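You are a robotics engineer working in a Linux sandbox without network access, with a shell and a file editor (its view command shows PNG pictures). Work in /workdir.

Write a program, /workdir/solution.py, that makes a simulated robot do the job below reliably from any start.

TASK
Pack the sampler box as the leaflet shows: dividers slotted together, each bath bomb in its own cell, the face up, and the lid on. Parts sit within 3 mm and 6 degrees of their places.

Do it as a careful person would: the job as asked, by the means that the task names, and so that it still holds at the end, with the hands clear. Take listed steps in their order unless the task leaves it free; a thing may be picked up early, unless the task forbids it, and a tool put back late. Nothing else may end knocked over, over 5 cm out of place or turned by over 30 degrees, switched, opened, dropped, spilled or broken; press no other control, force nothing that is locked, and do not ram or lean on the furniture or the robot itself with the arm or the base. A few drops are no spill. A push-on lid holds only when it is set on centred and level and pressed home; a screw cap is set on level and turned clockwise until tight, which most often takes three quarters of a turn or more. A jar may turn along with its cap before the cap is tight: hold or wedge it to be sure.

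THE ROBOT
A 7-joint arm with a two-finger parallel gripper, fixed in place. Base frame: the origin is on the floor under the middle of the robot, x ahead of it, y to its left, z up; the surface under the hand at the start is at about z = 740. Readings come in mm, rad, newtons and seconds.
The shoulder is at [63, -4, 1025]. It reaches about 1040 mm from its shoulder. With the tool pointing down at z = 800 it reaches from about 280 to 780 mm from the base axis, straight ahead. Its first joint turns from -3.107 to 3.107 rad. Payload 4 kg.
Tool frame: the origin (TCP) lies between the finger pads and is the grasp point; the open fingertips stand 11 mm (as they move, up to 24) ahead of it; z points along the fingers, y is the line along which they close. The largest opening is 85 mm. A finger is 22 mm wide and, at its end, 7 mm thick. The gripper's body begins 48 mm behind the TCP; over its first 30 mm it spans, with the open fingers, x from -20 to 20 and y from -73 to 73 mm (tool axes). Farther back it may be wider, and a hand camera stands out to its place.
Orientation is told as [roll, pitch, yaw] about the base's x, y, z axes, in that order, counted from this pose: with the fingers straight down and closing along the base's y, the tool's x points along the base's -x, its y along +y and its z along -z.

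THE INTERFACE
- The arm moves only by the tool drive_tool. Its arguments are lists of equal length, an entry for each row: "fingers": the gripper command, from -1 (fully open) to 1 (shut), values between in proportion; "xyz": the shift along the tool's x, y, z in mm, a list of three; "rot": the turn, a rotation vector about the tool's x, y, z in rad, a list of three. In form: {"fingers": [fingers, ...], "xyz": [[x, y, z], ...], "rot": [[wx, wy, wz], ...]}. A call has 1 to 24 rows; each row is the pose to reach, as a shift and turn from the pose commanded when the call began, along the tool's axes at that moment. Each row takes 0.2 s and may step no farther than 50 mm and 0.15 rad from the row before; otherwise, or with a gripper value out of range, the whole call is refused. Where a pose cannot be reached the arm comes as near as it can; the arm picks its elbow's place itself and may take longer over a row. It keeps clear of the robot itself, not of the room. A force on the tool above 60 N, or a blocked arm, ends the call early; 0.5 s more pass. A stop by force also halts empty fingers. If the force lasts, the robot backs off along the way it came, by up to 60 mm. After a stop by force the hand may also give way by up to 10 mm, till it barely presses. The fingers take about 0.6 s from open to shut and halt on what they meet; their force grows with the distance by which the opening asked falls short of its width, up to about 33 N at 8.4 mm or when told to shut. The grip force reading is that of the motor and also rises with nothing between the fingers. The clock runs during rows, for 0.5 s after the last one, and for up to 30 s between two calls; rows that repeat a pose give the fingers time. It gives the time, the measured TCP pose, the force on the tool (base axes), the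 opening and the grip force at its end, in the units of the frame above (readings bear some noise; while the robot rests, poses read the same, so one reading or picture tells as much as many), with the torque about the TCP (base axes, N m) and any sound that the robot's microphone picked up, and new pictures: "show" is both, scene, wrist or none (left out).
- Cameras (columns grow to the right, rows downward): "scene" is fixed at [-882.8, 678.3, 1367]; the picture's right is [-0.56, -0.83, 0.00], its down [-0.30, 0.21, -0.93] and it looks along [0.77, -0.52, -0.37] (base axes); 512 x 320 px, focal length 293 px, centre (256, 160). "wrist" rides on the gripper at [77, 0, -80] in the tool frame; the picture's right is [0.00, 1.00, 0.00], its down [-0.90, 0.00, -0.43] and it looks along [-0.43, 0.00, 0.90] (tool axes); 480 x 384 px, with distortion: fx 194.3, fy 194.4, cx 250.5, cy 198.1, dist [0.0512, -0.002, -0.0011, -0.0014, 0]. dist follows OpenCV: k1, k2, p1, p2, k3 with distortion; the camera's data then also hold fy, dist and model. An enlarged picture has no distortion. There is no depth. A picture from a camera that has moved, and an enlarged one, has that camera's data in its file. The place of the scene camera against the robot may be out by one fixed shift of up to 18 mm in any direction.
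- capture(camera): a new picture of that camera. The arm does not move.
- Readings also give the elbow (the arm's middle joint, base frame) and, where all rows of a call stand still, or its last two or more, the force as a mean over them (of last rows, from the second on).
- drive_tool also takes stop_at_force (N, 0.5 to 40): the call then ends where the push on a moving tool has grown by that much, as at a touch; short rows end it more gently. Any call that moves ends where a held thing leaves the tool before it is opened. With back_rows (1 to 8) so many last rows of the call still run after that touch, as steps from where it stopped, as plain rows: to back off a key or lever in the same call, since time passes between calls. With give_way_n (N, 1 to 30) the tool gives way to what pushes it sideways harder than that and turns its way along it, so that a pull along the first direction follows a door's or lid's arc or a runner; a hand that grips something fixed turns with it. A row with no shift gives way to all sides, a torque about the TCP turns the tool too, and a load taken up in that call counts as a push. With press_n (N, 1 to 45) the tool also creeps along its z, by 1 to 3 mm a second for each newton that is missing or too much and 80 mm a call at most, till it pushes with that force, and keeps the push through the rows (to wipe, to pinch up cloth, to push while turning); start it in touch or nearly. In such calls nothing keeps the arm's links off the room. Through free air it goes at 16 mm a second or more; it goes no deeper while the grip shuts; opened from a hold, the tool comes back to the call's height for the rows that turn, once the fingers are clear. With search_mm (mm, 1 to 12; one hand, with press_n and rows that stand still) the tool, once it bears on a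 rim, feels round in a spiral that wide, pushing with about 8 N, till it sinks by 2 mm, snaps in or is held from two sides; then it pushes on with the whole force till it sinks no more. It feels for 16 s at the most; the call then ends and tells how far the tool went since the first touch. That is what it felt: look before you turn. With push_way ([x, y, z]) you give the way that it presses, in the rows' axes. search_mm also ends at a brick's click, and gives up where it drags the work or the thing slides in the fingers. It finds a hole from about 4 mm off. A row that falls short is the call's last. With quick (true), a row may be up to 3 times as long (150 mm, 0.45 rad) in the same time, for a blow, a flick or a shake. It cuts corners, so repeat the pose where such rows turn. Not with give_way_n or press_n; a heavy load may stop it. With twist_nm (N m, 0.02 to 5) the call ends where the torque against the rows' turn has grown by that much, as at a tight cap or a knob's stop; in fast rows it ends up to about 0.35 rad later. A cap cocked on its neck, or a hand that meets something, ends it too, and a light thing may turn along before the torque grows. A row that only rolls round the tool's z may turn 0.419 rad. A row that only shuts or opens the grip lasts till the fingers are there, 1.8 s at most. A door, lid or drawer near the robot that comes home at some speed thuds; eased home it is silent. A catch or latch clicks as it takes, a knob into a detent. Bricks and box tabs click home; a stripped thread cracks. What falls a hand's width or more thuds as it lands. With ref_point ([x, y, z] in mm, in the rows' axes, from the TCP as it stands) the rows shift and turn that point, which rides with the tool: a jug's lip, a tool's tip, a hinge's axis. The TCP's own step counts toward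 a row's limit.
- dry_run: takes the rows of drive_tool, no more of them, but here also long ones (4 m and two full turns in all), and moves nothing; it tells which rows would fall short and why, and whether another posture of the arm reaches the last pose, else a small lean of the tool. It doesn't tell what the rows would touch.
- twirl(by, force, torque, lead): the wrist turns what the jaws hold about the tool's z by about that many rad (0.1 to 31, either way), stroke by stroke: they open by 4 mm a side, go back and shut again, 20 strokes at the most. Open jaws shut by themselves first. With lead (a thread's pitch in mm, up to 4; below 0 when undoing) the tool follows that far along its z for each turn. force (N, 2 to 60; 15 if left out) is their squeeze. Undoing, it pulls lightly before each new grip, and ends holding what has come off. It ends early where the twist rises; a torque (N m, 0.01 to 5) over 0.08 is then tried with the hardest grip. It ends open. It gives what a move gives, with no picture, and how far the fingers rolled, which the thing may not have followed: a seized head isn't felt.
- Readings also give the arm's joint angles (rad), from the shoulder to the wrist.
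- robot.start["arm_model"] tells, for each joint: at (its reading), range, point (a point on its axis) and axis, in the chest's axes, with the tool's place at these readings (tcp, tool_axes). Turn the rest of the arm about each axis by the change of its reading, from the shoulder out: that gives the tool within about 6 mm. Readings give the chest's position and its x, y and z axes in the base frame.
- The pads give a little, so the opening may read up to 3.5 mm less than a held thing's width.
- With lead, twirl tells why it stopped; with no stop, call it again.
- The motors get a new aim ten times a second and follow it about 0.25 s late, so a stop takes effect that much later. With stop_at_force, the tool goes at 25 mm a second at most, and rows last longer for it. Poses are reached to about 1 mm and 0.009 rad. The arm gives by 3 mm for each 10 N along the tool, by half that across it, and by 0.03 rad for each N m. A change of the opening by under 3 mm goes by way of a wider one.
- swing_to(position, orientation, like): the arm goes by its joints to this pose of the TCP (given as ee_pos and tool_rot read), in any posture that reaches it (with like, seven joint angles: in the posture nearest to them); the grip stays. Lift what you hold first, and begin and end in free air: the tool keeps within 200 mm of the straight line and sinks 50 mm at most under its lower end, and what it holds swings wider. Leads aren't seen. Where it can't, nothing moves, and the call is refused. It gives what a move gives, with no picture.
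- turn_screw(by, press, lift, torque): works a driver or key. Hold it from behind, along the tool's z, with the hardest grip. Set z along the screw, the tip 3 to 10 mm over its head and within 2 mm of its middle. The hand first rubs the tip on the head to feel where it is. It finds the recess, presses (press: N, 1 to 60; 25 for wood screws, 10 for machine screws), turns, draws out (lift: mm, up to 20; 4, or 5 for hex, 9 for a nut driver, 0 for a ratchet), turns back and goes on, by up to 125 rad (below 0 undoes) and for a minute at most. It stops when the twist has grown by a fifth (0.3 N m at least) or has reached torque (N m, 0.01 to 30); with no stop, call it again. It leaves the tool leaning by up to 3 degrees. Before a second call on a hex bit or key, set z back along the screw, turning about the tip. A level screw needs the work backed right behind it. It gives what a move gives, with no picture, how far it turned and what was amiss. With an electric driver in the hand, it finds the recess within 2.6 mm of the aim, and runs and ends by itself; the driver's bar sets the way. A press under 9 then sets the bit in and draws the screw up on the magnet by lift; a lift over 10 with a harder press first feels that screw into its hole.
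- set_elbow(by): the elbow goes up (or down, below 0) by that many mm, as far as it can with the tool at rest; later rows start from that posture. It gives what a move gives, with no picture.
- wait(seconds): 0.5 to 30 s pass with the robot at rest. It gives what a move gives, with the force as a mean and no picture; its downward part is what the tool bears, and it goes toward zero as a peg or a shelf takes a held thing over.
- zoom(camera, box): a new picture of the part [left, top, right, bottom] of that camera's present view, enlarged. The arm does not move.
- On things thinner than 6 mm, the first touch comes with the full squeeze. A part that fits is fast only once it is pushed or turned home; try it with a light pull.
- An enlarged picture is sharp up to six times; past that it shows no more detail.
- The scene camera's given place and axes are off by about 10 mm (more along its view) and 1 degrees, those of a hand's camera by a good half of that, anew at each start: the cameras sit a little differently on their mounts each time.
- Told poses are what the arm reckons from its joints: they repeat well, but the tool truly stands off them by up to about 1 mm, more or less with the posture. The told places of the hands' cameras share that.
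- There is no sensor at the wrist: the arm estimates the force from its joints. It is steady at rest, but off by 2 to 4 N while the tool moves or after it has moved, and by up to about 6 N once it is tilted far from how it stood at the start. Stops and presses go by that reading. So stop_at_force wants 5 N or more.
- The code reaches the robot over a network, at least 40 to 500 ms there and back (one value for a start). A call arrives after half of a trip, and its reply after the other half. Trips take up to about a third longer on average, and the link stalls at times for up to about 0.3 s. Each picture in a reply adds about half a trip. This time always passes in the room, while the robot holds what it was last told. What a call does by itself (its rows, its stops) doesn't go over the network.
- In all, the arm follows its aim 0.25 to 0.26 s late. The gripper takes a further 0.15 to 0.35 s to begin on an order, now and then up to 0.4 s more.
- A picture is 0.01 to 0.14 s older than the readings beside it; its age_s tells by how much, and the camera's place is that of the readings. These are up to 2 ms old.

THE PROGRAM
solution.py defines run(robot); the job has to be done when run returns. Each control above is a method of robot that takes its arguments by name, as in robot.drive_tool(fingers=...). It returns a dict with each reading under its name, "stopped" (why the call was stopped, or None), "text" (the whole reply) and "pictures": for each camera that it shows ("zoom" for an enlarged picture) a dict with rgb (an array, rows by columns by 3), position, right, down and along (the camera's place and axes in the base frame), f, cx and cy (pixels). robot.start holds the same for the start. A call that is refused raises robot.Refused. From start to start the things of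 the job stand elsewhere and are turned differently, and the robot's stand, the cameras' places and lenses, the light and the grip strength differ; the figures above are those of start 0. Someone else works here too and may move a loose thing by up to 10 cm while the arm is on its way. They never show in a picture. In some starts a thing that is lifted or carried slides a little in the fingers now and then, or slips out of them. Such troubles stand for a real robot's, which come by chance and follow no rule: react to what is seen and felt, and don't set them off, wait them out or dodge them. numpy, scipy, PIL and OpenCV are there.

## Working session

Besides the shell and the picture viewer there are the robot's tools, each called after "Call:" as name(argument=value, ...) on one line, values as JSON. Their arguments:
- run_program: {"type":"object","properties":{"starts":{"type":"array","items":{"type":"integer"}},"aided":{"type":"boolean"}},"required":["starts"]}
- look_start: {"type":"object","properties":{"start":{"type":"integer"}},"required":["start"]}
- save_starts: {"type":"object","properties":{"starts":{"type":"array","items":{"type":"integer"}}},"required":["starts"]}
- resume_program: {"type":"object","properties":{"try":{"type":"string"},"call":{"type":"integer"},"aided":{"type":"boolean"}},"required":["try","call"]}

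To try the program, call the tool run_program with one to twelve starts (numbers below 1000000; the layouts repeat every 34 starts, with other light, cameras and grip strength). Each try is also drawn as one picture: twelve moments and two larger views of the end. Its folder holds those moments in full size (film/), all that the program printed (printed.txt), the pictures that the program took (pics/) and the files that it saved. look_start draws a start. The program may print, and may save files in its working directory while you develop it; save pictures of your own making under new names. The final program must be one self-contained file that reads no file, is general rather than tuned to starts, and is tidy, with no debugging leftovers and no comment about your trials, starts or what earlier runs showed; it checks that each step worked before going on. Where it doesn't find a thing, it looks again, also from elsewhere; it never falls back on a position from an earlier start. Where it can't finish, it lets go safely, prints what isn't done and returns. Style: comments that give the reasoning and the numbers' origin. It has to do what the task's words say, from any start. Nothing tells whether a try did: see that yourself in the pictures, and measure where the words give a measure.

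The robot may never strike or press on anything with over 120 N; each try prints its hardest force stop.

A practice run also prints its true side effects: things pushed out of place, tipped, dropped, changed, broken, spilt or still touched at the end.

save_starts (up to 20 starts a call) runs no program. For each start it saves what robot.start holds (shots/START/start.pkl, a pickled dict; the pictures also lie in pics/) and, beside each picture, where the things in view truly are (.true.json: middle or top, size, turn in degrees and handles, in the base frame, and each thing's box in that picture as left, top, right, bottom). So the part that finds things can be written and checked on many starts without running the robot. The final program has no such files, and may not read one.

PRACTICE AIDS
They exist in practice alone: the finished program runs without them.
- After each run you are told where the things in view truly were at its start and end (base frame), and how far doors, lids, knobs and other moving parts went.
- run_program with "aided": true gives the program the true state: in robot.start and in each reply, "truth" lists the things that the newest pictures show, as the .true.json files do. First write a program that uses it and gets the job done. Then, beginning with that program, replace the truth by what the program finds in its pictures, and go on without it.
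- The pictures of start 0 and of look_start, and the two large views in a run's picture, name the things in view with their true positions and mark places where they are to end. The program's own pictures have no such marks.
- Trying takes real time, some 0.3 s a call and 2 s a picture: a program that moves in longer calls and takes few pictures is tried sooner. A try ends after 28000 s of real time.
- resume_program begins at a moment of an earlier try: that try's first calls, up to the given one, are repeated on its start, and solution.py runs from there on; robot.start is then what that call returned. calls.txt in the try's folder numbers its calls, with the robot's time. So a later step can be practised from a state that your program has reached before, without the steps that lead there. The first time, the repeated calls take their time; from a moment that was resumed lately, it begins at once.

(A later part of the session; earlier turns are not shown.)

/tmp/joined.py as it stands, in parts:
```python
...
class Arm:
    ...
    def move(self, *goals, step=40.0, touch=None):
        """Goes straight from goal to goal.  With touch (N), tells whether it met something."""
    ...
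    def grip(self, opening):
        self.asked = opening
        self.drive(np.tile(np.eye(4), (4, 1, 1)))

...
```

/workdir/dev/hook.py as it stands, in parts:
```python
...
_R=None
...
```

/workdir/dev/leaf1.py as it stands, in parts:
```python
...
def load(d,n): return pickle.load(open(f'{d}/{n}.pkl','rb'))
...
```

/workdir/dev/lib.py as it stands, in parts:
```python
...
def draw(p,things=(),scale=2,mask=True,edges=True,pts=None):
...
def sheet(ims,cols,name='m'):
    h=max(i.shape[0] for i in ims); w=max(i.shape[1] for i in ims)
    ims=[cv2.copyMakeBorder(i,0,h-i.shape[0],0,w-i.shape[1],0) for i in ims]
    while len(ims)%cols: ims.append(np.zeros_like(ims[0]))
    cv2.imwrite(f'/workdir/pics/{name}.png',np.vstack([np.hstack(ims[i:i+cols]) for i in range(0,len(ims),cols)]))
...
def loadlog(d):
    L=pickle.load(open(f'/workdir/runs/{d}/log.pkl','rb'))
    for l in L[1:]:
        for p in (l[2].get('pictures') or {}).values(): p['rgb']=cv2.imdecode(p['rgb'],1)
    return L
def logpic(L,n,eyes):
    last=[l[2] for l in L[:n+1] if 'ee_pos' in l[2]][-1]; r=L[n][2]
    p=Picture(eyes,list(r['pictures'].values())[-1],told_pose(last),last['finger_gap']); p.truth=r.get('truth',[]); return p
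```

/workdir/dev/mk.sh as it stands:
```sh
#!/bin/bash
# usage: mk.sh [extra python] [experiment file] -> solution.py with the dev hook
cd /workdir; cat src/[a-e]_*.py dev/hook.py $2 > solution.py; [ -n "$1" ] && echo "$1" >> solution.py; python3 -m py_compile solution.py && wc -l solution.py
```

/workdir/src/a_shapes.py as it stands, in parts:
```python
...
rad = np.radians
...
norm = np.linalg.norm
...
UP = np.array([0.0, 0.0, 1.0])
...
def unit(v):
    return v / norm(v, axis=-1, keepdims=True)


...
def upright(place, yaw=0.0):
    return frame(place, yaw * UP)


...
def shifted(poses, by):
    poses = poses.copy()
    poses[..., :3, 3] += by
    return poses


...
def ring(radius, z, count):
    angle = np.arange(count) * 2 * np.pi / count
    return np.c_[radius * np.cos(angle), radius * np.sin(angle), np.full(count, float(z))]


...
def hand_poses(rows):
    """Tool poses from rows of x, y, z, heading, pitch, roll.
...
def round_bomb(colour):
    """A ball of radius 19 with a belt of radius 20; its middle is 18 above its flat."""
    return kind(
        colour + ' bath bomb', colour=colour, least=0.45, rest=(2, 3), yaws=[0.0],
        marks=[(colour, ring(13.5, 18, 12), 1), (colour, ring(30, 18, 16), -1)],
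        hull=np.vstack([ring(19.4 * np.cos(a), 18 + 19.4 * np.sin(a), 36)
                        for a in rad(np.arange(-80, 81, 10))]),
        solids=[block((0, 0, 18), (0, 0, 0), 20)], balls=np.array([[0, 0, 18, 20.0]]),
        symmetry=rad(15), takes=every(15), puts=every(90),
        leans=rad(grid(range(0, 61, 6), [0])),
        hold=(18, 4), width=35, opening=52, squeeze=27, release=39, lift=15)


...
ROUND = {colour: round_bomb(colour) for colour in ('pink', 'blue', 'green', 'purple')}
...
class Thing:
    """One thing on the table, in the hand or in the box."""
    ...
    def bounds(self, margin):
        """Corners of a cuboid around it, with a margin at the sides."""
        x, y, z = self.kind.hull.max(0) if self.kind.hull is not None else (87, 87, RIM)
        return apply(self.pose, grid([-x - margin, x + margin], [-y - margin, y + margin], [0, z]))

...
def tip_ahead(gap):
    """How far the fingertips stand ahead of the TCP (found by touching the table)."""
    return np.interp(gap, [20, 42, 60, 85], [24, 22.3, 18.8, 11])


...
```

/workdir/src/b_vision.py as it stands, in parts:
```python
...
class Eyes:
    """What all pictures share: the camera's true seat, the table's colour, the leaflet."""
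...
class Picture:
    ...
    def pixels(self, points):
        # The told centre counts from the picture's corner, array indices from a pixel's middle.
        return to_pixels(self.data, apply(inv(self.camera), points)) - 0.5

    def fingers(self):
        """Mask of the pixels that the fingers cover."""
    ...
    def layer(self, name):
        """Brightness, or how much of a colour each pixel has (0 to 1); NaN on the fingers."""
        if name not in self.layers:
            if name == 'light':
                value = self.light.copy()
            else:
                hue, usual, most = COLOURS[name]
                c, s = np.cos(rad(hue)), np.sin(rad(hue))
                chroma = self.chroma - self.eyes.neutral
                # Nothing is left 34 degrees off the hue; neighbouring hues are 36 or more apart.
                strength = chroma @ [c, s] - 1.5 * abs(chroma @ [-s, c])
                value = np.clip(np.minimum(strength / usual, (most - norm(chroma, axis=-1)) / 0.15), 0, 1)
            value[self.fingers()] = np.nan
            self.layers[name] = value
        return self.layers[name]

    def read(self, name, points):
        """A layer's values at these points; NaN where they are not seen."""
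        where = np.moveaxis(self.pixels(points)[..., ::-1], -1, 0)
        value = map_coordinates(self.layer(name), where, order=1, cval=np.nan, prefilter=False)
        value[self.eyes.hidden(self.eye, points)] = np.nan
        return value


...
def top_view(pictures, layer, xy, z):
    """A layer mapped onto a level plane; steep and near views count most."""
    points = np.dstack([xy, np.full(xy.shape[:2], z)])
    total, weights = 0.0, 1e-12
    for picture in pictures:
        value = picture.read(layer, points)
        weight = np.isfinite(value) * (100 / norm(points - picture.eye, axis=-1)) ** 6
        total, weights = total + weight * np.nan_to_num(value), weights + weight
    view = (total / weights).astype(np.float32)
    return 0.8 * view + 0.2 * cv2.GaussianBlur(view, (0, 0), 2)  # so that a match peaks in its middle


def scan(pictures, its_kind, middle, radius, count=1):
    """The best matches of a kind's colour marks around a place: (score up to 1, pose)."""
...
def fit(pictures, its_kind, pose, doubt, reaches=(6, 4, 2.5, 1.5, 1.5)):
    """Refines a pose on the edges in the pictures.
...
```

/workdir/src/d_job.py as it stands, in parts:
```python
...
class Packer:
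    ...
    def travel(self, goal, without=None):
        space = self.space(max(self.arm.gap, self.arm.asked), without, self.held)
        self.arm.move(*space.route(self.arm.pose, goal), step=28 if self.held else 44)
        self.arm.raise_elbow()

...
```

```bash
cd /workdir
python3 - <<'E'
import json,glob,numpy as np,pickle
for s in range(34):
    T={}
    for f in glob.glob(f'/workdir/shots/{s}/pics/*.true.json'):
        j=json.load(open(f)); j=j if isinstance(j,list) else j.get('things',j)
        for t in j: T[(t['name'],tuple(t.get('centre') or t.get('middle') or t.get('top')))]=t
    st=pickle.load(open(f'/workdir/shots/{s}/start.pkl','rb')); sh=np.array(st['chest position'][:2])+np.array(st['arm_model']['point'][0][:2])
    def d(n): return sorted(int(np.hypot(*(np.array(k[1][:2])-sh))) for k in T if k[0]==n)
    b=[(k[1],T[k].get('yaw')) for k in T if k[0]=='sampler box']
    print(s,sh.round(),st['chest position'][2],'box',d('sampler box'),b and (int(np.degrees(np.arctan2(b[0][0][1]-sh[1],b[0][0][0]-sh[0]))),b[0][1]),'lid',d('sampler lid'),'div',d('card divider'),'face',d('mini face bath bomb'),'bombs',d('mini bath bomb'))
E
```

```text
0 [60.  0.] 1024.7 box [500] (29, -1.0) lid [689] div [527, 549, 572, 595] face [729] bombs [315, 318, 332, 361, 388, 418, 502, 564]
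1 [60.  0.] 1024.6 box [529] (22, 112.0) lid [765] div [606, 627, 649, 673] face [638] bombs [352, 476, 489, 509, 574, 601, 686, 739]
2 [60.  0.] 1024.7 box [607] (29, 140.0) lid [727] div [558, 581, 604, 629] face [563] bombs [394, 443, 525, 544, 618, 767]
3 [60.  0.] 1024.8 box [502] (40, -70.0) lid [628] div [440, 466, 493, 520] face [653] bombs [338, 341, 341, 394, 481, 542, 562, 646]
4 [60.  0.] 1024.9 box [711] (31, -121.0) lid [810] div [638, 662, 686, 711] face [712] bombs [442, 509, 514, 535, 543, 561, 647, 856]
5 [60. -0.] 1024.8 box [441] (31, 46.0) lid [709] div [554, 575, 596, 618] face [384] bombs [363, 448, 575, 590, 649, 652, 661, 761]
6 [60.  0.] 1024.8 box [544] (22, -48.0) lid [751] div [592, 613, 635, 659] face [658] bombs [371, 422, 494, 524, 574, 605, 686]
7 [60. -0.] 1024.8 box [648] (32, -170.0) lid [772] div [597, 622, 646, 672] face [457] bombs [386, 488, 503, 591, 625, 655, 684, 736]
8 [60.  0.] 1024.7 box [603] (38, -37.0) lid [726] div [536, 563, 591, 619] face [704] bombs [414, 563, 609, 666, 680, 686, 703, 827]
9 [60. -0.] 1024.8 box [517] (36, 45.0) lid [768] div [559, 589, 621, 651] face [632] bombs [465, 542, 659, 670, 760]
10 [60.  0.] 1024.8 box [691] (31, 70.0) lid [814] div [713] face [817] bombs [495, 505, 539, 557, 633, 638, 647, 705]
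11 [60. -0.] 1024.8 box [660] (38, 58.0) lid [794] div [607, 633, 660, 688] face [696] bombs [452, 504, 563, 607, 706, 713, 823, 861]
12 [60.  0.] 1024.8 box [626] (40, 75.0) lid [740] div [555, 580, 607, 635] face [844] bombs [420, 451, 468, 513, 525, 614, 618, 666]
13 [60.  0.] 1025.0 box [623] (26, -45.0) lid [826] div [672, 693, 714, 736] face [555] bombs [414, 453, 505, 523, 529, 675, 679, 745]
14 [60. -0.] 1024.7 box [590] (35, 127.0) lid [756] div [577, 603, 628, 654] face [642] bombs [415, 430, 453, 533, 579, 601, 666, 815]
15 [60. -0.] 1024.7 box [555] (28, 45.0) lid [769] div [625, 644, 664, 685] face [758] bombs [367, 383, 396, 468, 527, 570, 591, 624]
16 [60.  0.] 1024.8 box [690] (26, -40.0) lid [845] div [673, 697, 721, 746] face [536] bombs [503, 504, 513, 565, 577, 661, 680, 780]
17 [60. -0.] 1024.8 box [674] (37, -52.0) lid [824] div [628, 657, 685, 714] face [510] bombs [514, 545, 558, 607, 679, 749, 801, 932]
18 [60.  0.] 1025.0 box [432] (32, -6.0) lid [656] div [483, 507, 531, 556] face [621] bombs [380, 393, 428, 500, 558, 562, 589, 609]
19 [60.  0.] 1024.7 box [435] (36, -50.0) lid [724] div [556, 578, 602, 627] face [] bombs [373, 394, 466, 520, 572, 610, 625, 647]
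20 [60.  0.] 1024.7 box [678] (23, -138.0) lid [845] div [690, 710, 733, 755] face [507] bombs [374, 429, 454, 516, 528, 608, 614]
21 [60.  0.] 1024.8 box [623] (25, -130.0) lid [767] div [612, 633, 655, 677] face [727] bombs [382, 386, 413, 457, 577, 601, 604, 697]
22 [60. -0.] 1024.6 box [553] (33, 101.0) lid [707] div [531, 606] face [504] bombs [365, 413, 492, 604, 635, 635, 649, 760]
23 [60. -0.] 1024.9 box [550] (28, -137.0) lid [681] div [511, 533, 557, 582] face [408] bombs [389, 496, 556, 558, 577, 583, 631, 691]
24 [60.  0.] 1024.9 box [581] (21, -59.0) lid [777] div [619] face [633] bombs [426, 435, 464, 486, 521, 522, 571, 703]
25 [60. -0.] 1024.7 box [665] (30, 126.0) lid [770] div [598, 621, 646, 671] face [595] bombs [411, 487, 494, 579, 603, 620, 686, 840]
26 [60.  0.] 1024.7 box [677] (23, -23.0) lid [834] div [676, 698, 720, 743] face [531] bombs [396, 449, 474, 531, 559, 646, 663, 724]
27 [60.  0.] 1025.0 box [631] (22, 134.0) lid [777] div [623, 643, 665, 687] face [484] bombs [328, 407, 418, 443, 503, 662, 710]
28 [60.  0.] 1024.8 box [529] (30, 114.0) lid [735] div [567, 591, 614, 638] face [727] bombs [474, 518, 519, 533, 601, 622, 638, 682]
29 [60. -0.] 1024.7 box [625] (29, 121.0) lid [777] div [602, 626, 650, 677] face [518] bombs [447, 494, 498, 510, 574, 605, 632]
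30 [60.  0.] 1024.6 box [654] (26, -134.0) lid [811] div [650, 672, 695, 718] face [577] bombs [403, 491, 497, 517, 550, 590, 648, 684]
31 [60.  0.] 1024.9 box [581] (20, 31.0) lid [756] div [620, 637, 656, 674] face [559] bombs [291, 329, 371, 424, 437, 544, 678]
32 [60.  0.] 1024.6 box [639] (28, -40.0) lid [791] div [624, 647, 671, 695] face [580] bombs [416, 489, 492, 510, 564, 590, 635, 832]
33 [60. -0.] 1024.8 box [664] (27, 131.0) lid [845] div [673, 697, 721, 746] face [671] bombs [510, 528, 532, 563, 594, 665, 784, 822]
```

```bash
cd /workdir; for r in 007 008 009 010 011 012; do echo == $r; wc -l runs/${r}_start5/printed.txt; grep -v '^ *$' runs/${r}_start5/printed.txt | cut -c1-170 | tail -22; done
```

```text
== 007
32 runs/007_start5/printed.txt
go [420.7 257.9 836.9] err [-6.6  8.9 19.5] [-0.0595  0.0185  0.3201] F [-3.0, -2.8, 0.1] gap 85.1 q [0.641, 0.681, -0.487, 1.789, -2.274, -1.103, 0.817] t 34.3
go [450.7 281.5 829.9] err [-15.6  16.5  17.2] [-0.0581  0.0118  0.3267] F [-2.8, -0.4, 0.5] gap 85.1 q [-0.19, 0.862, -1.175, 2.032, -1.878, -0.654, 2.574] t 38.7
go [429.7 259.7 803.2] err [-8.6  9.6 18.9] [-0.0597  0.0117  0.3283] F [-2.7, 2.0, -0.1] gap 85.1 q [-0.593, 1.41, -1.302, 2.454, -0.567, -0.745, 1.913] t 41.6
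go [417.5 327.3 808.7] err [  1.  -49.7  13.9] [-0.0109 -0.0315  1.3363] F [-2.5, 1.0, 0.0] gap 85.1 q [-0.466, 1.585, -1.461, 2.531, -0.616, -1.171, 1.862] t 43.2
go [417.5 327.3 950. ] err [ -3.1 -51.3  13.7] [-0.0122 -0.0319  1.3328] F [-1.0, 0.0, -0.1] gap 85.1 q [-0.571, 1.171, -1.838, 2.435, -1.187, -0.979, 1.925] t 45.2
go [ 555.2 -101.1  802.7] err [168.  401.3  68.6] [-0.1057  0.043   0.9468] F [-2.5, 0.4, -0.3] gap 85.1 q [0.035, 1.599, -0.956, 0.038, -0.141, 1.719, 1.681] t 51.1
Traceback (most recent call last):
  File "solution.py", line 116, in run
    a.zoom([int(x-40),int(y-32),int(x+40),int(y+32)],f'd0z{i}')
    ~~~~~~^^^^^^^^^^^^^^^^^^^^^^^^^^^^^^^^^^^^^^^^^^^^^^^^^^^^^
  File "solution.py", line 72, in zoom
    r=s.r.zoom(camera=cam,box=box); s.save(r,r['pictures']['zoom'],name); return r
Refused: -3410 is not a number from 0 to 480
== 008
3 runs/008_start5/printed.txt
SHORT {'stopped': None, 'clock': 144.3, 'ee_pos': [688.0, 115.3, 802.1], 'tool_rot': [0.131, 1.421, -2.67], 'force': [-4.3, 4.1, 37.1], 'mean force': [-4.47, 3.59, 38.21]
SHORT {'stopped': None, 'clock': 145.8, 'ee_pos': [681.1, 111.3, 859.5], 'tool_rot': [-0.002, 1.487, -2.796], 'force': [-2.1, 1.5, -0.5], 'torque': [-0.06, 0.07, -0.66], 
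SHORT {'stopped': None, 'clock': 168.7, 'ee_pos': [278.7, 246.5, 870.9], 'tool_rot': [-0.003, 0.436, -2.269], 'force': [-1.7, -0.8, 0.7], 'torque': [0.18, -0.18, -0.17], 
== 009
55 runs/009_start5/printed.txt
in [458.10883188 249.45731635 781.3       ] {'stopped': "stopped in row 15: the force on the tool changed by as much as was asked; the commanded pose now lies on the row'
[([439.0, 229.0, 763.0], 46.0, 0), ([460.0, 209.0, 758.0], 46.0, 0), ([419.0, 249.0, 758.0], 46.0, 0), ([419.0, 209.0, 758.0], -44.0, 0), ([459.0, 250.0, 758.0], -44.0, 0
grip {'stopped': None, 'ee_pos': [301.3, 272.8, 777.1], 'force': [-3.1, -2.2, 1.4], 'mean force': [-2.91, -2.23, 1.48], 'finger_gap': 39.0, 'grip_force': 22.1}
lift {'stopped': None, 'ee_pos': [301.5, 273.6, 847.4], 'force': [-3.9, -1.3, 0.9], 'finger_gap': 39.0, 'grip_force': 21.6}
at [399.06287039 188.31343332 807.3       ] {'stopped': None, 'ee_pos': [399.0, 187.9, 807.4], 'force': [-1.3, -1.1, 1.2], 'finger_gap': 39.0, 'grip_force': 21.9}
rel {'stopped': None, 'ee_pos': [399.1, 188.0, 807.5], 'force': [-1.8, -0.7, 1.3], 'mean force': [-1.95, -0.84, 1.37], 'finger_gap': 48.0, 'grip_force': 0.1}
[([403.0, 185.0, 762.0], 145.0, 0)]
grip {'stopped': None, 'ee_pos': [470.3, 405.0, 777.2], 'force': [-2.0, -4.1, -0.4], 'mean force': [-2.1, -4.33, -0.39], 'finger_gap': 38.7, 'grip_force': 22.3}
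lift {'stopped': None, 'ee_pos': [470.0, 405.2, 847.5], 'force': [-1.0, 0.6, 0.3], 'finger_gap': 38.7, 'grip_force': 21.7}
at [437.05056293 309.27369628 809.3       ] {'stopped': None, 'ee_pos': [436.5, 309.3, 809.5], 'force': [-1.4, -1.0, -0.4], 'finger_gap': 38.7, 'grip_force': 21.3}
rel {'stopped': None, 'ee_pos': [436.6, 309.3, 809.5], 'force': [-1.6, -1.4, 0.1], 'mean force': [-1.42, -1.29, -0.06], 'finger_gap': 47.7, 'grip_force': 0.1}
[([433.0, 312.0, 762.0], 96.0, 0), ([403.0, 185.0, 762.0], 145.0, 0)]
grip {'stopped': None, 'ee_pos': [179.5, 365.7, 764.6], 'force': [-2.4, -1.0, 1.2], 'mean force': [-2.44, -0.67, 0.99], 'finger_gap': 41.3, 'grip_force': 30.8}
lift {'stopped': None, 'ee_pos': [179.5, 366.1, 834.4], 'force': [-2.7, -0.8, 0.6], 'finger_gap': 41.3, 'grip_force': 30.7}
at [438.45 229.1  793.3 ] {'stopped': None, 'ee_pos': [438.4, 229.3, 793.4], 'force': [-2.3, -1.4, -0.6], 'finger_gap': 41.3, 'grip_force': 30.9}
rel {'stopped': None, 'ee_pos': [438.4, 229.3, 793.6], 'force': [-2.6, -1.3, -0.5], 'mean force': [-2.66, -1.39, -0.51], 'finger_gap': 48.0, 'grip_force': 0.1}
[([432.0, 312.0, 762.0], 96.0, 0), ([402.0, 185.0, 762.0], 145.0, 0), ([438.0, 228.0, 755.0], -8.0, 0)]
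grip {'stopped': None, 'ee_pos': [755.4, 141.0, 791.4], 'force': [-4.4, -1.2, 2.5], 'mean force': [-2.14, -2.12, 2.34], 'finger_gap': 41.9, 'grip_force': 36.5}
lift {'stopped': None, 'ee_pos': [754.8, 140.9, 861.0], 'force': [-2.0, -2.5, 1.0], 'finger_gap': 41.9, 'grip_force': 37.1}
STOP stopped in row 14: the force on the tool changed by as much as was asked; the commanded pose now lies on the row's line, as far along as the tool got [438.8, 229.2, 
on [438.45 229.1  814.3 ] {'stopped': "stopped in row 14: the force on the tool changed by as much as was asked; the commanded pose now lies on the row's line, as far alo
[{'name': 'sampler box', 'centre': [439.0, 229.0, 763.0], 'size': [174.0, 174.0, 46.0], 'yaw': 46.0, 'tilt': 0, 'foot_top_z': [740.0, 786.0]}, {'name': 'sampler lid', 'ce
== 010
24 runs/010_start5/printed.txt
yaw 226 (0, 0) depth 18 45.4 0.0 [-2.7, -1.9, -1.3]
yaw 226 (0, 0) depth 25 44.2 0.0 [0.1, -1.7, 1.0]
yaw 181 (0, 0) depth 3 43.5 0.0 [-2.5, -2.4, -0.2]
yaw 181 (0, 0) depth 10 44.5 0.0 [-1.8, -2.2, 1.6]
yaw 181 (0, 0) depth 18 44.2 0.0 [-4.4, -1.2, 1.4]
yaw 181 (0, 0) depth 25 41.6 0.0 [-3.2, -1.1, 0.7]
yaw 226 (1, 1) depth -10 44.5 0.1 [-1.6, -2.9, 2.4]
yaw 226 (1, 1) depth -3 44.5 0.1 [-3.6, -1.5, 1.5]
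yaw 226 (1, 1) depth 5 44.5 0.1 [-2.5, -1.7, 1.4]
-3 13 [48] (38.7, 25.5) (38.7, 25.4) moved 0.1 4.2 758.0 0
-3 13 [48] (38.7, 24.9) (38.7, 22.0) moved -1.2 11.3 759.0 39
-3 27 [41] (37.1, 21.5) (37.1, 21.9) moved -0.8 -7.8 758.0 0
-3 27 [41] (38.1, 21.7) (38.1, 22.1) moved 1.3 -4.3 758.0 0
-3 13 [41] (38.4, 22.2) (38.4, 22.2) moved 0.7 -0.7 758.0 0
-3 13 [41] (38.1, 22.6) (38.1, 21.6) moved 1.4 -0.0 758.0 0
-3 27 [36.5, 40] (38.1, 21.8) (38.1, 22.1) moved 1.3 -5.7 758.0 0
-3 27 [36.5, 40] (38.4, 21.9) (38.4, 21.7) moved 24.6 32.1 757.0 116
2 0 [44] (36.8, 21.7) (36.8, 21.7) moved 0.0 1.4 757.0 116
4 0 [44] (36.5, 21.7) (36.5, 22.0) moved 0.0 1.4 757.0 116
6 0 [44] (34.9, 24.0) (34.9, 24.2) moved 0.0 1.4 757.0 116
8 0 [44] (33.6, 22.2) (33.6, 21.7) moved -0.7 0.7 757.0 116
10 0 [44] (31.7, 21.3) (31.7, 21.5) moved -0.7 0.7 757.0 116
== 011
30 runs/011_start5/printed.txt
SHORT {'stopped': None, 'clock': 227.4, 'ee_pos': [477.5, 618.2, 793.5], 'tool_rot': [0.012, 0.707, -2.337], 'force': [-2.6, -5.1, 18.9], 'torque': [-0.41, -0.18, -0.47],
SHORT {'stopped': None, 'clock': 229.9, 'ee_pos': [476.9, 620.9, 798.3], 'tool_rot': [0.024, 0.724, -2.327], 'force': [-3.9, -2.1, 21.4], 'mean force': [-3.69, -3.14, 20.
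STOP stopped in row 4: the held thing left the tool; the commanded pose is now the measured one [472.5, 616.9, 815.5] [-2.5, 1.6, 3.0]
>> mini bath bomb 40 5.5 (33.9, 28.6) 26.2 dz [-0.8 -1.1 -0.7] off [-29.1  90.4  -4. ] 0 -35.0
>> mini bath bomb 0 5.5 (27.2, 0.4) 27.2 dz [-0.6 -0.3 -1.5] off [11.7 51.  -4. ] 0 -35.0
>> mini bath bomb 22 5.5 (27.2, 0.1) 27.2 dz [ 0.2 -0.4 -1.3] off [-57.5  44.6  -4. ] 0 143.0
>> lid grip 40.3 35.9 [-4.4, -0.4, 0.6] [-0.21453669  0.28236371  0.43055451]
>> (array([755., 140., 835.]), 0, -40.0)
>> over (array([440., 231., 829.]), 0, -44.0) (array([519., 443., 770.]), 4, 55.0)
>> lid [2.5, 0] [-0.  -0.2 -2.7] [-3.4, -0.6, -0.6] [0.19, -0.64, -0.05] (array([441., 231., 787.]), 0, -44.0) (array([523., 448., 769.]), 4, 55.0)
>> over (array([437., 230., 829.]), 0, -44.0) (array([523., 448., 769.]), 4, 55.0)
>> lid [0, 1.6] [ 0.3  0.6 -2.5] [-2.6, -0.4, -0.3] [0.09, -0.39, -0.02] (array([438., 231., 787.]), 0, -44.0) (array([523., 448., 769.]), 4, 55.0)
>> over (array([439., 229., 829.]), 0, -44.0) (array([523., 448., 769.]), 4, 55.0)
>> lid [0, 0] [ 0. -0. -3.] [-2.6, -1.5, 0.7] [0.16, -0.33, -0.02] (array([439., 230., 787.]), 0, -44.0) (array([523., 448., 769.]), 4, 55.0)
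>> press [-0.3  0.2 -8.3] [-3.2, -1.6, -0.1] []
>> pull [0.2 0.2 8. ] [-3.3, -0.6, 1.2] (array([439., 230., 797.]), 0, -44.0) (array([523., 448., 769.]), 4, 55.0)
>> q [1.578, 0.983, 1.141, 1.204, -0.864, 1.445, -1.253] 348.2
>> q [1.379, 0.819, 0.6, 1.194, -0.449, 1.255, -1.496] 350.2 [329.9, 520.0, 900.0] : 0.2
joint angles: [1.379, 0.819, 0.6, 1.194, -0.449, 1.255, -1.496]
elbow: [125.0, 303.0, 1309.0]
chest position: [-0.1, -0.1, 1024.8]
chest axes: [[1.0, 0.0, 0.0], [0.0, 1.0, 0.0], [0.0, 0.0, 1.0]]
== 012
42 runs/012_start5/printed.txt
    [45] measure_held fit teal divider (437.9 229.2 805.0|-133.7 t0.1) moved [-0.  -0.1 -0.2] share 0.58 err [ 8.9  9.2 -2. ] yaw 46.0 tilt 2
    [45] measure_box fit box (438.3 229.0 739.7|45.8 t0.0) moved [-0.1  0.2 -0.1] share 1.00 err [ 0.3  1.  -0.3] yaw 46.0 tilt 0
      [47] stopped in row 7: the force on the tool changed by as much a  [419.1, 249.0, 815.9] [-1.5, -4.3, 0.3] 2.9
teal divider: it does not go in
    [50] measure_held fit teal divider (437.9 229.2 804.7|-134.1 t0.2) moved [-0.   0.1 -0.2] share 0.58 err [ 8.9  9.2 -3.3] yaw 46.0 tilt 5
    [50] measure_box fit box (438.3 228.9 739.8|45.9 t0.0) moved [-0.1 -0.1 -0.1] share 1.00 err [ 0.3  0.9 -0.2] yaw 46.0 tilt 0
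      [52] stopped in row 8: the force on the tool changed by as much a  [418.7, 248.5, 814.0] [-1.9, -1.3, 0.1] 2.9
teal divider: it does not go in
    [55] measure_held fit teal divider (439.0 229.6 804.8|-133.9 t0.3) moved [-0.  -0.  -0.3] share 0.58 err [ 8.9  9.5 -4.2] yaw 46.0 tilt 7
    [55] measure_box fit box (438.3 228.9 739.7|45.9 t0.0) moved [-0.   0.  -0.1] share 1.00 err [ 0.3  0.9 -0.3] yaw 46.0 tilt 0
      [57] stopped in row 10: the force on the tool changed by as much   [418.4, 248.3, 808.1] [-0.5, -1.7, -1.5] 3.2
teal divider: it does not go in
    [60] measure_held fit teal divider (438.2 228.3 805.1|-134.3 t0.3) moved [-0.  -0.2 -0.3] share 0.58 err [ 9.2  9.3 -4.9] yaw 45.0 tilt 11
    [60] measure_box fit box (438.2 229.1 739.6|45.9 t0.0) moved [ 0.1  0.2 -0.3] share 1.00 err [ 0.2  1.1 -0.4] yaw 46.0 tilt 0
      [62] stopped in row 12: the force on the tool changed by as much   [418.2, 248.7, 803.7] [-4.4, -0.8, 0.8] 3.2
teal divider: it does not go in
    [65] measure_held fit teal divider (438.2 228.9 805.7|-134.0 t0.1) moved [ 0.   0.1 -0.2] share 0.58 err [ 9.2  9.8 -5.3] yaw 45.0 tilt 13
    [65] measure_box fit box (438.1 228.9 739.6|45.9 t0.0) moved [-0.3 -0.1 -0.2] share 1.00 err [ 0.1  0.9 -0.4] yaw 46.0 tilt 0
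      [67] stopped in row 12: the force on the tool changed by as much   [418.0, 248.5, 802.4] [-3.4, -2.7, 1.0] 3.2
teal divider: it does not go in
Not done: teal divider, teal divider, gold divider, gold divider, pink bath bomb, blue bath bomb, green bath bomb, purple bath bomb, face bath bomb, purple bath bomb, gre
calls 68 pictures 21 clock 136.9 cpu 7
```

```bash
cd /workdir; python3 - <<'E'
import re
s=open('src/b_vision.py').read()
s=s.replace('''        """Brightness, or how much of a colour each pixel has (0 to 1); NaN on the fingers."""''','''        """Brightness, or how much of a colour each pixel has (1 is usual); NaN on the fingers."""''')
s=s.replace("value = np.clip(np.minimum(strength / usual, (most - norm(chroma, axis=-1)) / 0.15), 0, 1)","value = np.maximum(np.minimum(strength / usual, (most - norm(chroma, axis=-1)) / 0.05), 0)")
s=s.replace("        value = picture.read(layer, points)\n","        value = np.minimum(picture.read(layer, points), 1)\n")
open('src/b_vision.py','w').write(s)
s=open('src/a_shapes.py').read()
s=s.replace('''        hull=np.vstack([ring(19.4 * np.cos(a), 18 + 19.4 * np.sin(a), 36)
                        for a in rad(np.arange(-80, 81, 10))]),''','''        hull=np.vstack([ring(19 * np.cos(a), 18 + 19 * np.sin(a), 36) for a in rad(np.arange(-70, 81, 10))]
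                       + [ring(20, z, 36) for z in (16.5, 19.5)]),''')
open('src/a_shapes.py','w').write(s)
E
cat > /tmp/t1.py <<'E'
exec(open('/workdir/dev/lib.py').read())
L=loadlog('013_start5'); eyes=Eyes()
import io
class U(pickle.Unpickler):
    def persistent_load(s,i): return None
    def find_class(s,m,n): return globals()[n] if n in ('Packer','Arm','Eyes','Thing','Picture') else super().find_class(m,n)
P=U(io.BytesIO(pickle.load(open('/workdir/runs/014_start5/states.pkl','rb'))[30])).load(); eyes=P.eyes
ims=[]
for n in (106,108,113,118,124,129,131):
    p=logpic(L,n,eyes); k=ROUND['pink']
    t=min([t for t in p.truth if t['name']=='mini bath bomb'],key=lambda t:norm(np.array(t['centre'][:2])-([243,409] if n<110 else [358,229])))
    pose=upright(np.array(t['centre'])+[.3,.8,-18.3])
    q,sh=fit([p],k,pose,(10,10,10,1e-3,1e-3,1e-3)); print(n,(q-pose)[:3,3].round(1),sh,norm(p.eye-pose[:3,3]).round(), unit(p.eye-pose[:3,3]).round(2))
    im=draw(p,[(k,q)],scale=3,mask=False); c=(p.pixels(pose[:3,3]+18*UP)*3).astype(int); r=int(p.data['f']*3*30/norm(p.eye-pose[:3,3]-18*UP)); 
    ims.append(cv2.resize(cv2.getRectSubPix(im,(2*r,2*r),tuple(map(float,c))),(400,400)))
sheet(ims,4)
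E
python3 /tmp/t1.py
```

```text
106 [-1.   0.3 -5.1] 1.0 211.0 [-0.02  0.01  1.  ]
108 [-1.1 -0.4 -2. ] 0.9130434782608695 187.0 [0.21 0.4  0.89]
113 [ 0.3 -0.4 -1.1] 1.0 155.0 [0.39 0.4  0.83]
118 [-0.5 -0.3 -1.4] 0.96875 155.0 [0.39 0.4  0.83]
124 [-0.6 -0.2 -1.7] 0.875 250.0 [0.32 0.01 0.95]
129 [-0.5 -0.1 -1.6] 1.0 213.0 [-0.01  0.01  1.  ]
131 [-0.5 -0.8 -1.8] 0.9565217391304348 191.0 [-0.01  0.45  0.89]
```

View /workdir/pics/m.png

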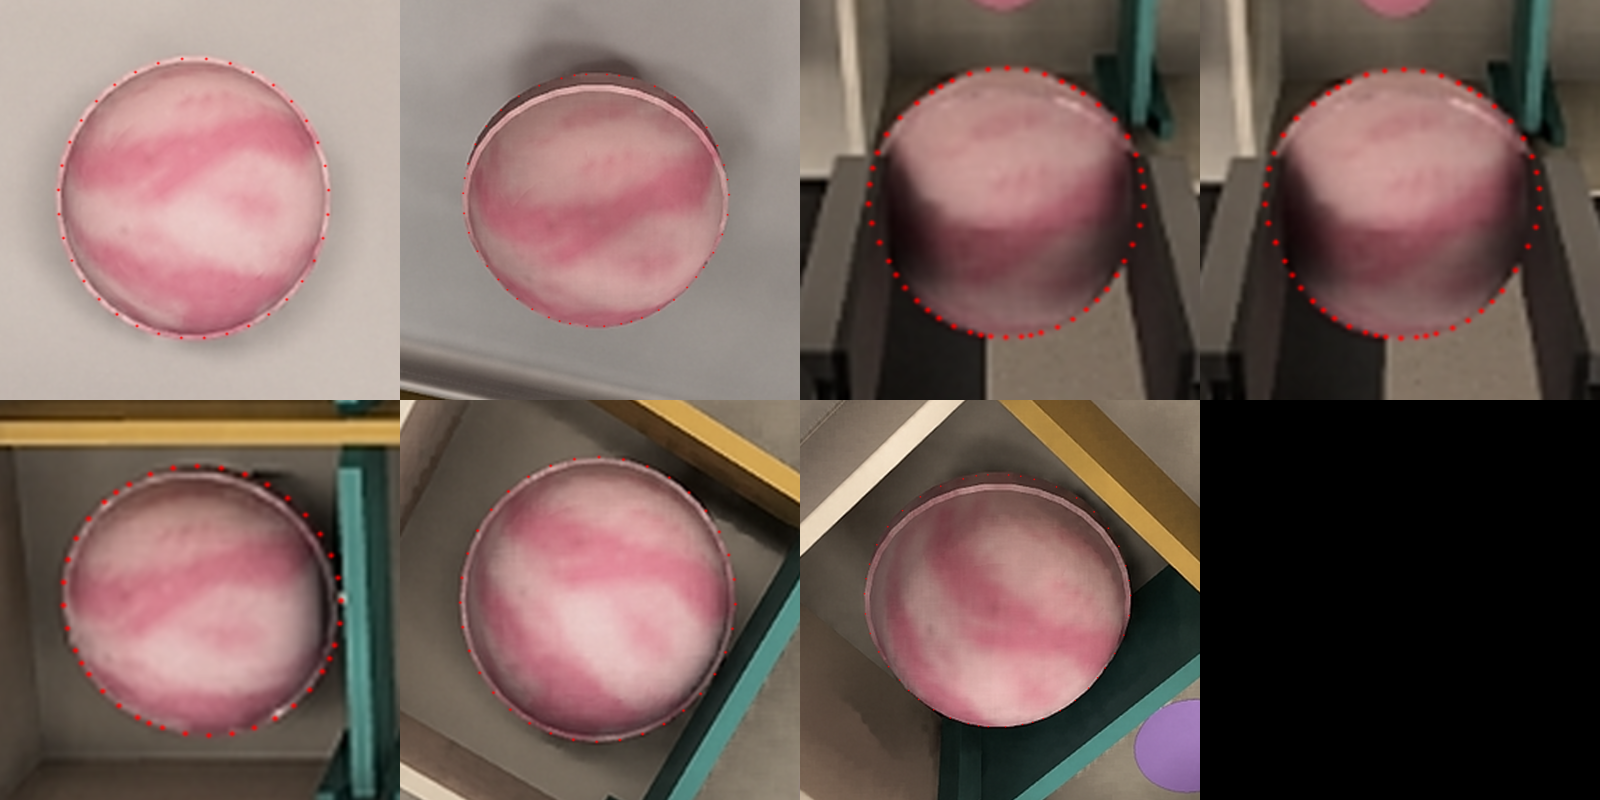

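```bash
cd /workdir; sed -i 's/ring(20, z, 36) for z in (16.5, 19.5)/ring(19.85, z, 36) for z in (16.5, 19.5)/' src/a_shapes.py; cat > dev/x1.py <<'E'
def EXPERIMENT(p):
    arm=p.arm; k=ROUND['pink']; pose=upright((243,410,743.7))
    def hand(c,tip,g): return hand_poses([c[0],c[1],tip+tip_ahead(g),rad(60),0,0])[0]
    def look(pose):
        arm.move(shifted(hand(pose[:3,3],850,40),[-25,-43,0]))
        pic=arm.look(Thing(k,pose).bounds(25)); q=scan([pic],k,pose[:3,3],30)[0][1]
        return fit([pic],k,q,(10,10,.01,1e-3,1e-3,1e-3))[0], [t.get('tilt') for t in _R.truth if norm(np.array(t['centre'][:2])-q[:2,3])<10]
    p.travel(hand(pose[:3,3],860,40)); pose,_=look(pose)
    for s,sq,drop in [(6,4,0),(8,4,0),(8,8,0),(10,4,0),(10,8,0),(11.5,4,0),(8,4,2),(8,4,2),(8,4,4),(8,4,4),(8,7,4),(6,4,5),(6,4,5),(8,4,7),(8,4,7),(6,4,11),(6,4,11),(8,4,9),(8,4,9)]:
        w=2*np.sqrt(361-s*s); c=pose[:3,3]; arm.asked=48
        arm.move(hand(c,790,w),step=20); arm.move(hand(c,761.7+s,w),step=6); z0=arm.pose[2,3]; at=arm.pose
        arm.grip(w-sq); g0=arm.gap; f0=arm.reply['grip_force']
        up=hand(c,820,w)
        try: arm.move(up,shifted(up,[60,60,0]),shifted(up,[-60,-60,0]),shifted(up,[60,-60,0]),up,step=28)
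        except Mishap as m: print(s,sq,m); pose,_=look(pose); continue
        g1=arm.gap
        arm.move(hand(c,761.7+s+drop+6,w),step=12); arm.move(hand(c,761.7+s+drop-(0.5 if not drop else 0),w),step=2); rel=arm.pose
        arm.grip(w+1.5); g2=arm.gap
        arm.move(hand(c,800,w),step=8)
        new,t=look(pose); d=at[:3,:3].T@(new[:3,3]-pose[:3,3]-(rel[:3,3]-at[:3,3]))
        print('s %.1f (%.1f) w %.1f squeeze %d gap %.1f F %.1f after %.1f | drop %.1f open %.1f moved x %.1f y %.1f'%(s,z0-tip_ahead(g0)-761.7,w,sq,g0,f0,g1,rel[2,3]-z0,g2,*d[:2]),t)
        pose=new
E
dev/mk.sh "VERBOSE=False; RESUME=('014',30)" dev/x1.py
```

```text
1305 solution.py
```

Call:
resume_program(try="014_start5", call=30, aided=true)

```text
start 5: the program ran to its end; ended at 398 s after 182 calls; force stops 0; side effects: none; picture: runs/016_start5/film.png
truly, at the start (base frame, mm): sampler box middle [438.0, 228.0, 763.0], turned 46.0 degrees; card divider middle [614.0, -31.0, 758.0], turned -40.0 degrees; card divider middle [635.0, -6.0, 758.0], turned -40.0 degrees; card divider middle [656.0, 19.0, 758.0], turned -40.0 degrees; card divider middle [677.0, 45.0, 758.0], turned -40.0 degrees; mini bath bomb middle [470.0, 404.0, 758.0], turned 98.0 degrees; mini bath bomb middle [486.0, 631.0, 758.0], turned -14.0 degrees; mini bath bomb middle [541.0, 440.0, 758.0], turned 144.0 degrees; mini bath bomb middle [301.0, 272.0, 758.0], turned 143.0 degrees; mini face bath bomb middle [179.0, 365.0, 751.0], turned -13.0 degrees; mini bath bomb middle [165.0, 641.0, 758.0], turned 24.0 degrees; mini bath bomb middle [80.0, 590.0, 758.0], turned -113.0 degrees; mini bath bomb middle [591.0, 395.0, 758.0], turned 52.0 degrees; mini bath bomb middle [243.0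, 409.0, 762.0], turned 144.0 degrees; sampler lid middle [755.0, 140.0, 765.0], turned -40.0 degrees; divider pan middle [707.0, 82.0, 747.0], turned -40.0 degrees
truly, at the end (base frame, mm): sampler box middle [438.0, 228.0, 763.0], turned 46.0 degrees; card divider middle [614.0, -31.0, 758.0], turned -40.0 degrees; card divider middle [635.0, -6.0, 758.0], turned -40.0 degrees; card divider middle [656.0, 19.0, 758.0], turned -40.0 degrees; card divider middle [677.0, 45.0, 758.0], turned -40.0 degrees; mini bath bomb middle [486.0, 631.0, 758.0], turned -14.0 degrees; mini bath bomb middle [541.0, 440.0, 758.0], turned 144.0 degrees; mini bath bomb middle [301.0, 272.0, 758.0], turned 143.0 degrees; mini face bath bomb middle [179.0, 365.0, 751.0], turned -13.0 degrees; mini bath bomb middle [165.0, 641.0, 758.0], turned 24.0 degrees; mini bath bomb middle [80.0, 590.0, 758.0], turned -113.0 degrees; mini bath bomb middle [233.0, 410.0, 762.0], turned 143.0 degrees; sampler lid middle [755.0, 140.0, 765.0], turned -40.0 degrees; bath bomb pan middle [296.0, 487.0, 745.0], turned -45.0 degrees; red air hose middle [206.0, 771.0, 751.0]; blue air hose middle [227.0, 800.0, 755.0]
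s 6.0 (6.4) w 36.1 squeeze 4 gap 32.0 F 0.1 after 32.0 | drop -0.7 open 37.8 moved x -0.3 y -0.4 [0]
s 8.0 (7.7) w 34.5 squeeze 4 gap 30.4 F 0.2 after 30.4 | drop 0.0 open 35.5 moved x 0.3 y -1.1 [0]
      [58] stopped in row 3: the held thing left the tool; the commande  [242.5, 412.9, 814.9] [-0.6, -0.4, 2.0] 26.2
8 8 it slipped out of the fingers
s 10.0 (10.9) w 32.3 squeeze 4 gap 28.5 F 0.0 after 28.5 | drop -1.6 open 33.6 moved x 1.2 y -1.2 [0]
      [74] stopped in row 3: the held thing left the tool; the commande  [241.6, 413.2, 817.1] [-2.9, -0.3, 4.1] 25.0
10 8 it slipped out of the fingers
s 11.5 (11.1) w 30.2 squeeze 4 gap 26.9 F 0.0 after 26.9 | drop -0.6 open 31.7 moved x -0.2 y 0.3 [0]
s 8.0 (8.0) w 34.5 squeeze 4 gap 30.7 F 0.1 after 30.7 | drop 1.5 open 35.5 moved x 0.5 y 1.1 [0]
s 8.0 (7.9) w 34.5 squeeze 4 gap 30.7 F 0.1 after 30.7 | drop 1.6 open 35.5 moved x -0.5 y -0.2 [0]
s 8.0 (7.7) w 34.5 squeeze 4 gap 30.7 F 0.0 after 30.7 | drop 4.2 open 35.5 moved x -0.3 y -1.0 [0]
s 8.0 (7.6) w 34.5 squeeze 4 gap 30.7 F 0.0 after 30.7 | drop 4.2 open 35.5 moved x 0.5 y -0.8 [0]
      [130] stopped in row 3: the held thing left the tool; the commande  [238.6, 414.1, 822.9] [-0.8, -0.2, 2.5] 27.5
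8 7 it slipped out of the fingers
s 6.0 (5.4) w 36.1 squeeze 4 gap 32.6 F 3.2 after 31.7 | drop 5.6 open 37.8 moved x -2.5 y 0.9 [0]
s 6.0 (5.9) w 36.1 squeeze 4 gap 32.3 F 1.5 after 31.7 | drop 4.8 open 37.8 moved x 0.1 y -0.2 [0]
s 8.0 (8.0) w 34.5 squeeze 4 gap 30.7 F 0.1 after 30.7 | drop 6.4 open 35.5 moved x -0.9 y -0.2 [0]
s 8.0 (6.9) w 34.5 squeeze 4 gap 30.7 F 0.2 after 30.7 | drop 8.2 open 35.5 moved x -0.8 y -0.6 [0]
s 6.0 (5.8) w 36.1 squeeze 4 gap 32.6 F 2.7 after 31.7 | drop 10.9 open 37.8 moved x -0.7 y 1.0 [0]
s 6.0 (5.7) w 36.1 squeeze 4 gap 32.6 F 2.3 after 31.7 | drop 11.0 open 37.8 moved x -1.8 y -0.1 [0]
s 8.0 (8.0) w 34.5 squeeze 4 gap 30.4 F 0.0 after 30.4 | drop 8.9 open 35.5 moved x -0.4 y -1.0 [0]
s 8.0 (7.1) w 34.5 squeeze 4 gap 31.4 F 0.8 after 30.4 | drop 9.8 open 35.5 moved x -0.8 y -0.6 [0]
calls 212 pictures 51 clock 397.4 cpu 1
```

```bash
cd /workdir; python3 - <<'E'
import json,glob
for f in glob.glob('/workdir/shots/5/pics/*scene.true.json'):
    j=json.load(open(f)); j=j if isinstance(j,list) else j.get('things',j)
    print([t for t in j if 'bomb' in t['name']][:2])
E
cat > dev/x1.py <<'E'
def EXPERIMENT(p):
    arm=p.arm; k=ROUND['pink']; pose=upright((243,410,743.7))
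    def hand(c,tip,g): return hand_poses([c[0],c[1],tip+tip_ahead(g),rad(60),0,0])[0]
    def look(pose):
        arm.move(shifted(hand(pose[:3,3],850,40),[-25,-43,0]))
        pic=arm.look(Thing(k,pose).bounds(25)); q=scan([pic],k,pose[:3,3],30)[0][1]
        return fit([pic],k,q,(10,10,.01,1e-3,1e-3,1e-3))[0], [t.get('tilt') for t in _R.truth if norm(np.array(t['centre'][:2])-q[:2,3])<10]
    p.travel(hand(pose[:3,3],860,40)); pose,_=look(pose)
    for s,ask in [(-3,32),(-1,32),(0,32),(1,32),(2,30),(3,30),(4,29),(5,28),(6,27),(7,25),(8,24),(4,32),(5,31),(6,29),(7,27)]:
        w=35; c=pose[:3,3]; arm.asked=48
        arm.move(hand(c,790,w),step=20); arm.move(hand(c,761.7+s,w),step=6); z0=arm.pose[2,3]; at=arm.pose
        arm.grip(ask); arm.grip(ask); g0=arm.gap; f0=arm.reply['grip_force']; z1=arm.pose[2,3]; fz=arm.reply['force'][2]
        up=shifted(at,8*UP)
        try: arm.move(up,shifted(up,[20,20,0]),shifted(up,[-20,-20,0]),up,step=28)
        except Mishap as m: print(s,ask,g0,f0,m); pose,_=look(pose); continue
        g1=arm.gap; f1=arm.reply['grip_force']
        arm.move(shifted(at,-.5*UP),step=2); rel=arm.pose
        arm.grip(44)
        arm.move(hand(c,800,w),step=8)
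        new,t=look(pose); d=at[:3,:3].T@(new[:3,3]-pose[:3,3]-(rel[:3,3]-at[:3,3]))
        print('tips above floor %.1f (then %.1f) ask %d gap %.1f F %.1f fz %.1f after %.1f F %.1f | moved x %.1f y %.1f'%(z0-tip_ahead(g0)-743.7,z1-tip_ahead(g0)-743.7,ask,g0,f0,fz,g1,f1,*d[:2]),t)
        pose=new
E
dev/mk.sh "VERBOSE=False; RESUME=('014',30)" dev/x1.py
```

```text
[{'name': 'mini bath bomb', 'centre': [470.0, 404.0, 758.0], 'size': [40.0, 40.0, 36.0], 'yaw': 98.0, 'tilt': 0, 'foot_top_z': [740.0, 776.0], 'box': [133, 181, 141, 188]}, {'name': 'mini bath bomb', 'centre': [486.0, 631.0, 758.0], 'size': [40.0, 40.0, 36.0], 'yaw': -14.0, 'tilt': 0, 'foot_top_z': [740.0, 776.0], 'box': [88, 196, 96, 204]}]
1305 solution.py
```

Call:
resume_program(try="014_start5", call=30, aided=true)

```text
start 5: the program ran to its end; ended at 281 s after 136 calls; force stops 0; side effects: none; picture: runs/017_start5/film.png
truly, at the start (base frame, mm): sampler box middle [438.0, 228.0, 763.0], turned 46.0 degrees; card divider middle [614.0, -31.0, 758.0], turned -40.0 degrees; card divider middle [635.0, -6.0, 758.0], turned -40.0 degrees; card divider middle [656.0, 19.0, 758.0], turned -40.0 degrees; card divider middle [677.0, 45.0, 758.0], turned -40.0 degrees; mini bath bomb middle [470.0, 404.0, 758.0], turned 98.0 degrees; mini bath bomb middle [486.0, 631.0, 758.0], turned -14.0 degrees; mini bath bomb middle [541.0, 440.0, 758.0], turned 144.0 degrees; mini bath bomb middle [301.0, 272.0, 758.0], turned 143.0 degrees; mini face bath bomb middle [179.0, 365.0, 751.0], turned -13.0 degrees; mini bath bomb middle [165.0, 641.0, 758.0], turned 24.0 degrees; mini bath bomb middle [80.0, 590.0, 758.0], turned -113.0 degrees; mini bath bomb middle [591.0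, 395.0, 758.0], turned 52.0 degrees; mini bath bomb middle [243.0, 409.0, 762.0], turned 144.0 degrees; sampler lid middle [755.0, 140.0, 765.0], turned -40.0 degrees; divider pan middle [707.0, 82.0, 747.0], turned -40.0 degrees
truly, at the end (base frame, mm): sampler box middle [438.0, 228.0, 763.0], turned 46.0 degrees; card divider middle [614.0, -31.0, 758.0], turned -40.0 degrees; card divider middle [635.0, -6.0, 758.0], turned -40.0 degrees; card divider middle [656.0, 19.0, 758.0], turned -40.0 degrees; card divider middle [677.0, 45.0, 758.0], turned -40.0 degrees; mini bath bomb middle [470.0, 404.0, 758.0], turned 98.0 degrees; mini bath bomb middle [486.0, 631.0, 758.0], turned -14.0 degrees; mini bath bomb middle [301.0, 272.0, 758.0], turned 143.0 degrees; mini face bath bomb middle [179.0, 365.0, 751.0], turned -13.0 degrees; mini bath bomb middle [165.0, 641.0, 758.0], turned 24.0 degrees; mini bath bomb middle [80.0, 590.0, 758.0], turned -113.0 degrees; mini bath bomb middle [247.0, 418.0, 762.0], turned 127.0 degrees; sampler lid middle [755.0, 140.0, 765.0], turned -40.0 degrees; bath bomb pan middle [296.0, 487.0, 745.0], turned -45.0 degrees; red air hose middle [206.0, 771.0, 751.0]; blue air hose middle [227.0, 800.0, 755.0]
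tips above floor 15.6 (then 15.7) ask 32 gap 38.7 F 22.3 fz 0.5 after 38.7 F 22.2 | moved x -0.1 y -0.4 [0]
tips above floor 17.4 (then 17.5) ask 32 gap 37.8 F 17.7 fz 1.2 after 37.8 F 17.6 | moved x 0.3 y -0.6 [0]
tips above floor 18.0 (then 18.1) ask 32 gap 37.1 F 17.5 fz 1.8 after 37.1 F 16.9 | moved x -0.1 y -1.1 [0]
tips above floor 19.2 (then 19.4) ask 32 gap 36.5 F 14.3 fz 0.5 after 36.5 F 14.4 | moved x -0.1 y -1.0 [0]
tips above floor 19.8 (then 19.9) ask 30 gap 35.5 F 18.6 fz -0.3 after 35.5 F 18.0 | moved x 0.2 y -0.8 [0]
tips above floor 21.6 (then 21.7) ask 30 gap 34.6 F 14.3 fz 2.5 after 34.6 F 13.9 | moved x 0.3 y -0.8 [0]
tips above floor 22.4 (then 22.4) ask 29 gap 33.6 F 14.3 fz 1.6 after 33.6 F 14.0 | moved x -0.8 y -0.9 [0]
tips above floor 22.9 (then 23.0) ask 28 gap 33.3 F 16.5 fz 0.8 after 33.3 F 16.1 | moved x 0.0 y -0.1 [0]
      [119] stopped in row 3: the held thing left the tool; the commande  [243.7, 418.9, 798.3] [-4.3, -3.0, 0.5] 27.2
6 27 31.7 12.5 it slipped out of the fingers
      [126] stopped in row 3: the held thing left the tool; the commande  [245.3, 417.0, 799.4] [-2.3, -1.7, 1.4] 25.0
7 25 30.7 18.1 it slipped out of the fingers
      [133] stopped in row 4: the held thing left the tool; the commande  [251.8, 424.5, 799.9] [-2.9, -2.0, 0.2] 23.7
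8 24 29.4 17.9 it slipped out of the fingers
      [140] stopped in row 3: the held thing left the tool; the commande  [252.9, 426.8, 795.7] [-3.2, -0.9, 1.5] 31.7
4 32 33.9 6.7 it slipped out of the fingers
      [147] stopped in row 3: the held thing left the tool; the commande  [250.3, 422.3, 796.7] [-1.5, 0.2, 2.6] 30.7
5 31 32.3 4.9 it slipped out of the fingers
tips above floor 23.4 (then 23.8) ask 29 gap 32.0 F 9.3 fz 1.4 after 30.4 F 5.1 | moved x -0.1 y -0.6 [0]
      [164] stopped in row 3: the held thing left the tool; the commande  [249.1, 421.9, 799.1] [-2.1, -3.0, 0.7] 26.9
7 27 29.4 8.1 it slipped out of the fingers
calls 166 pictures 47 clock 281.0 cpu 1
```

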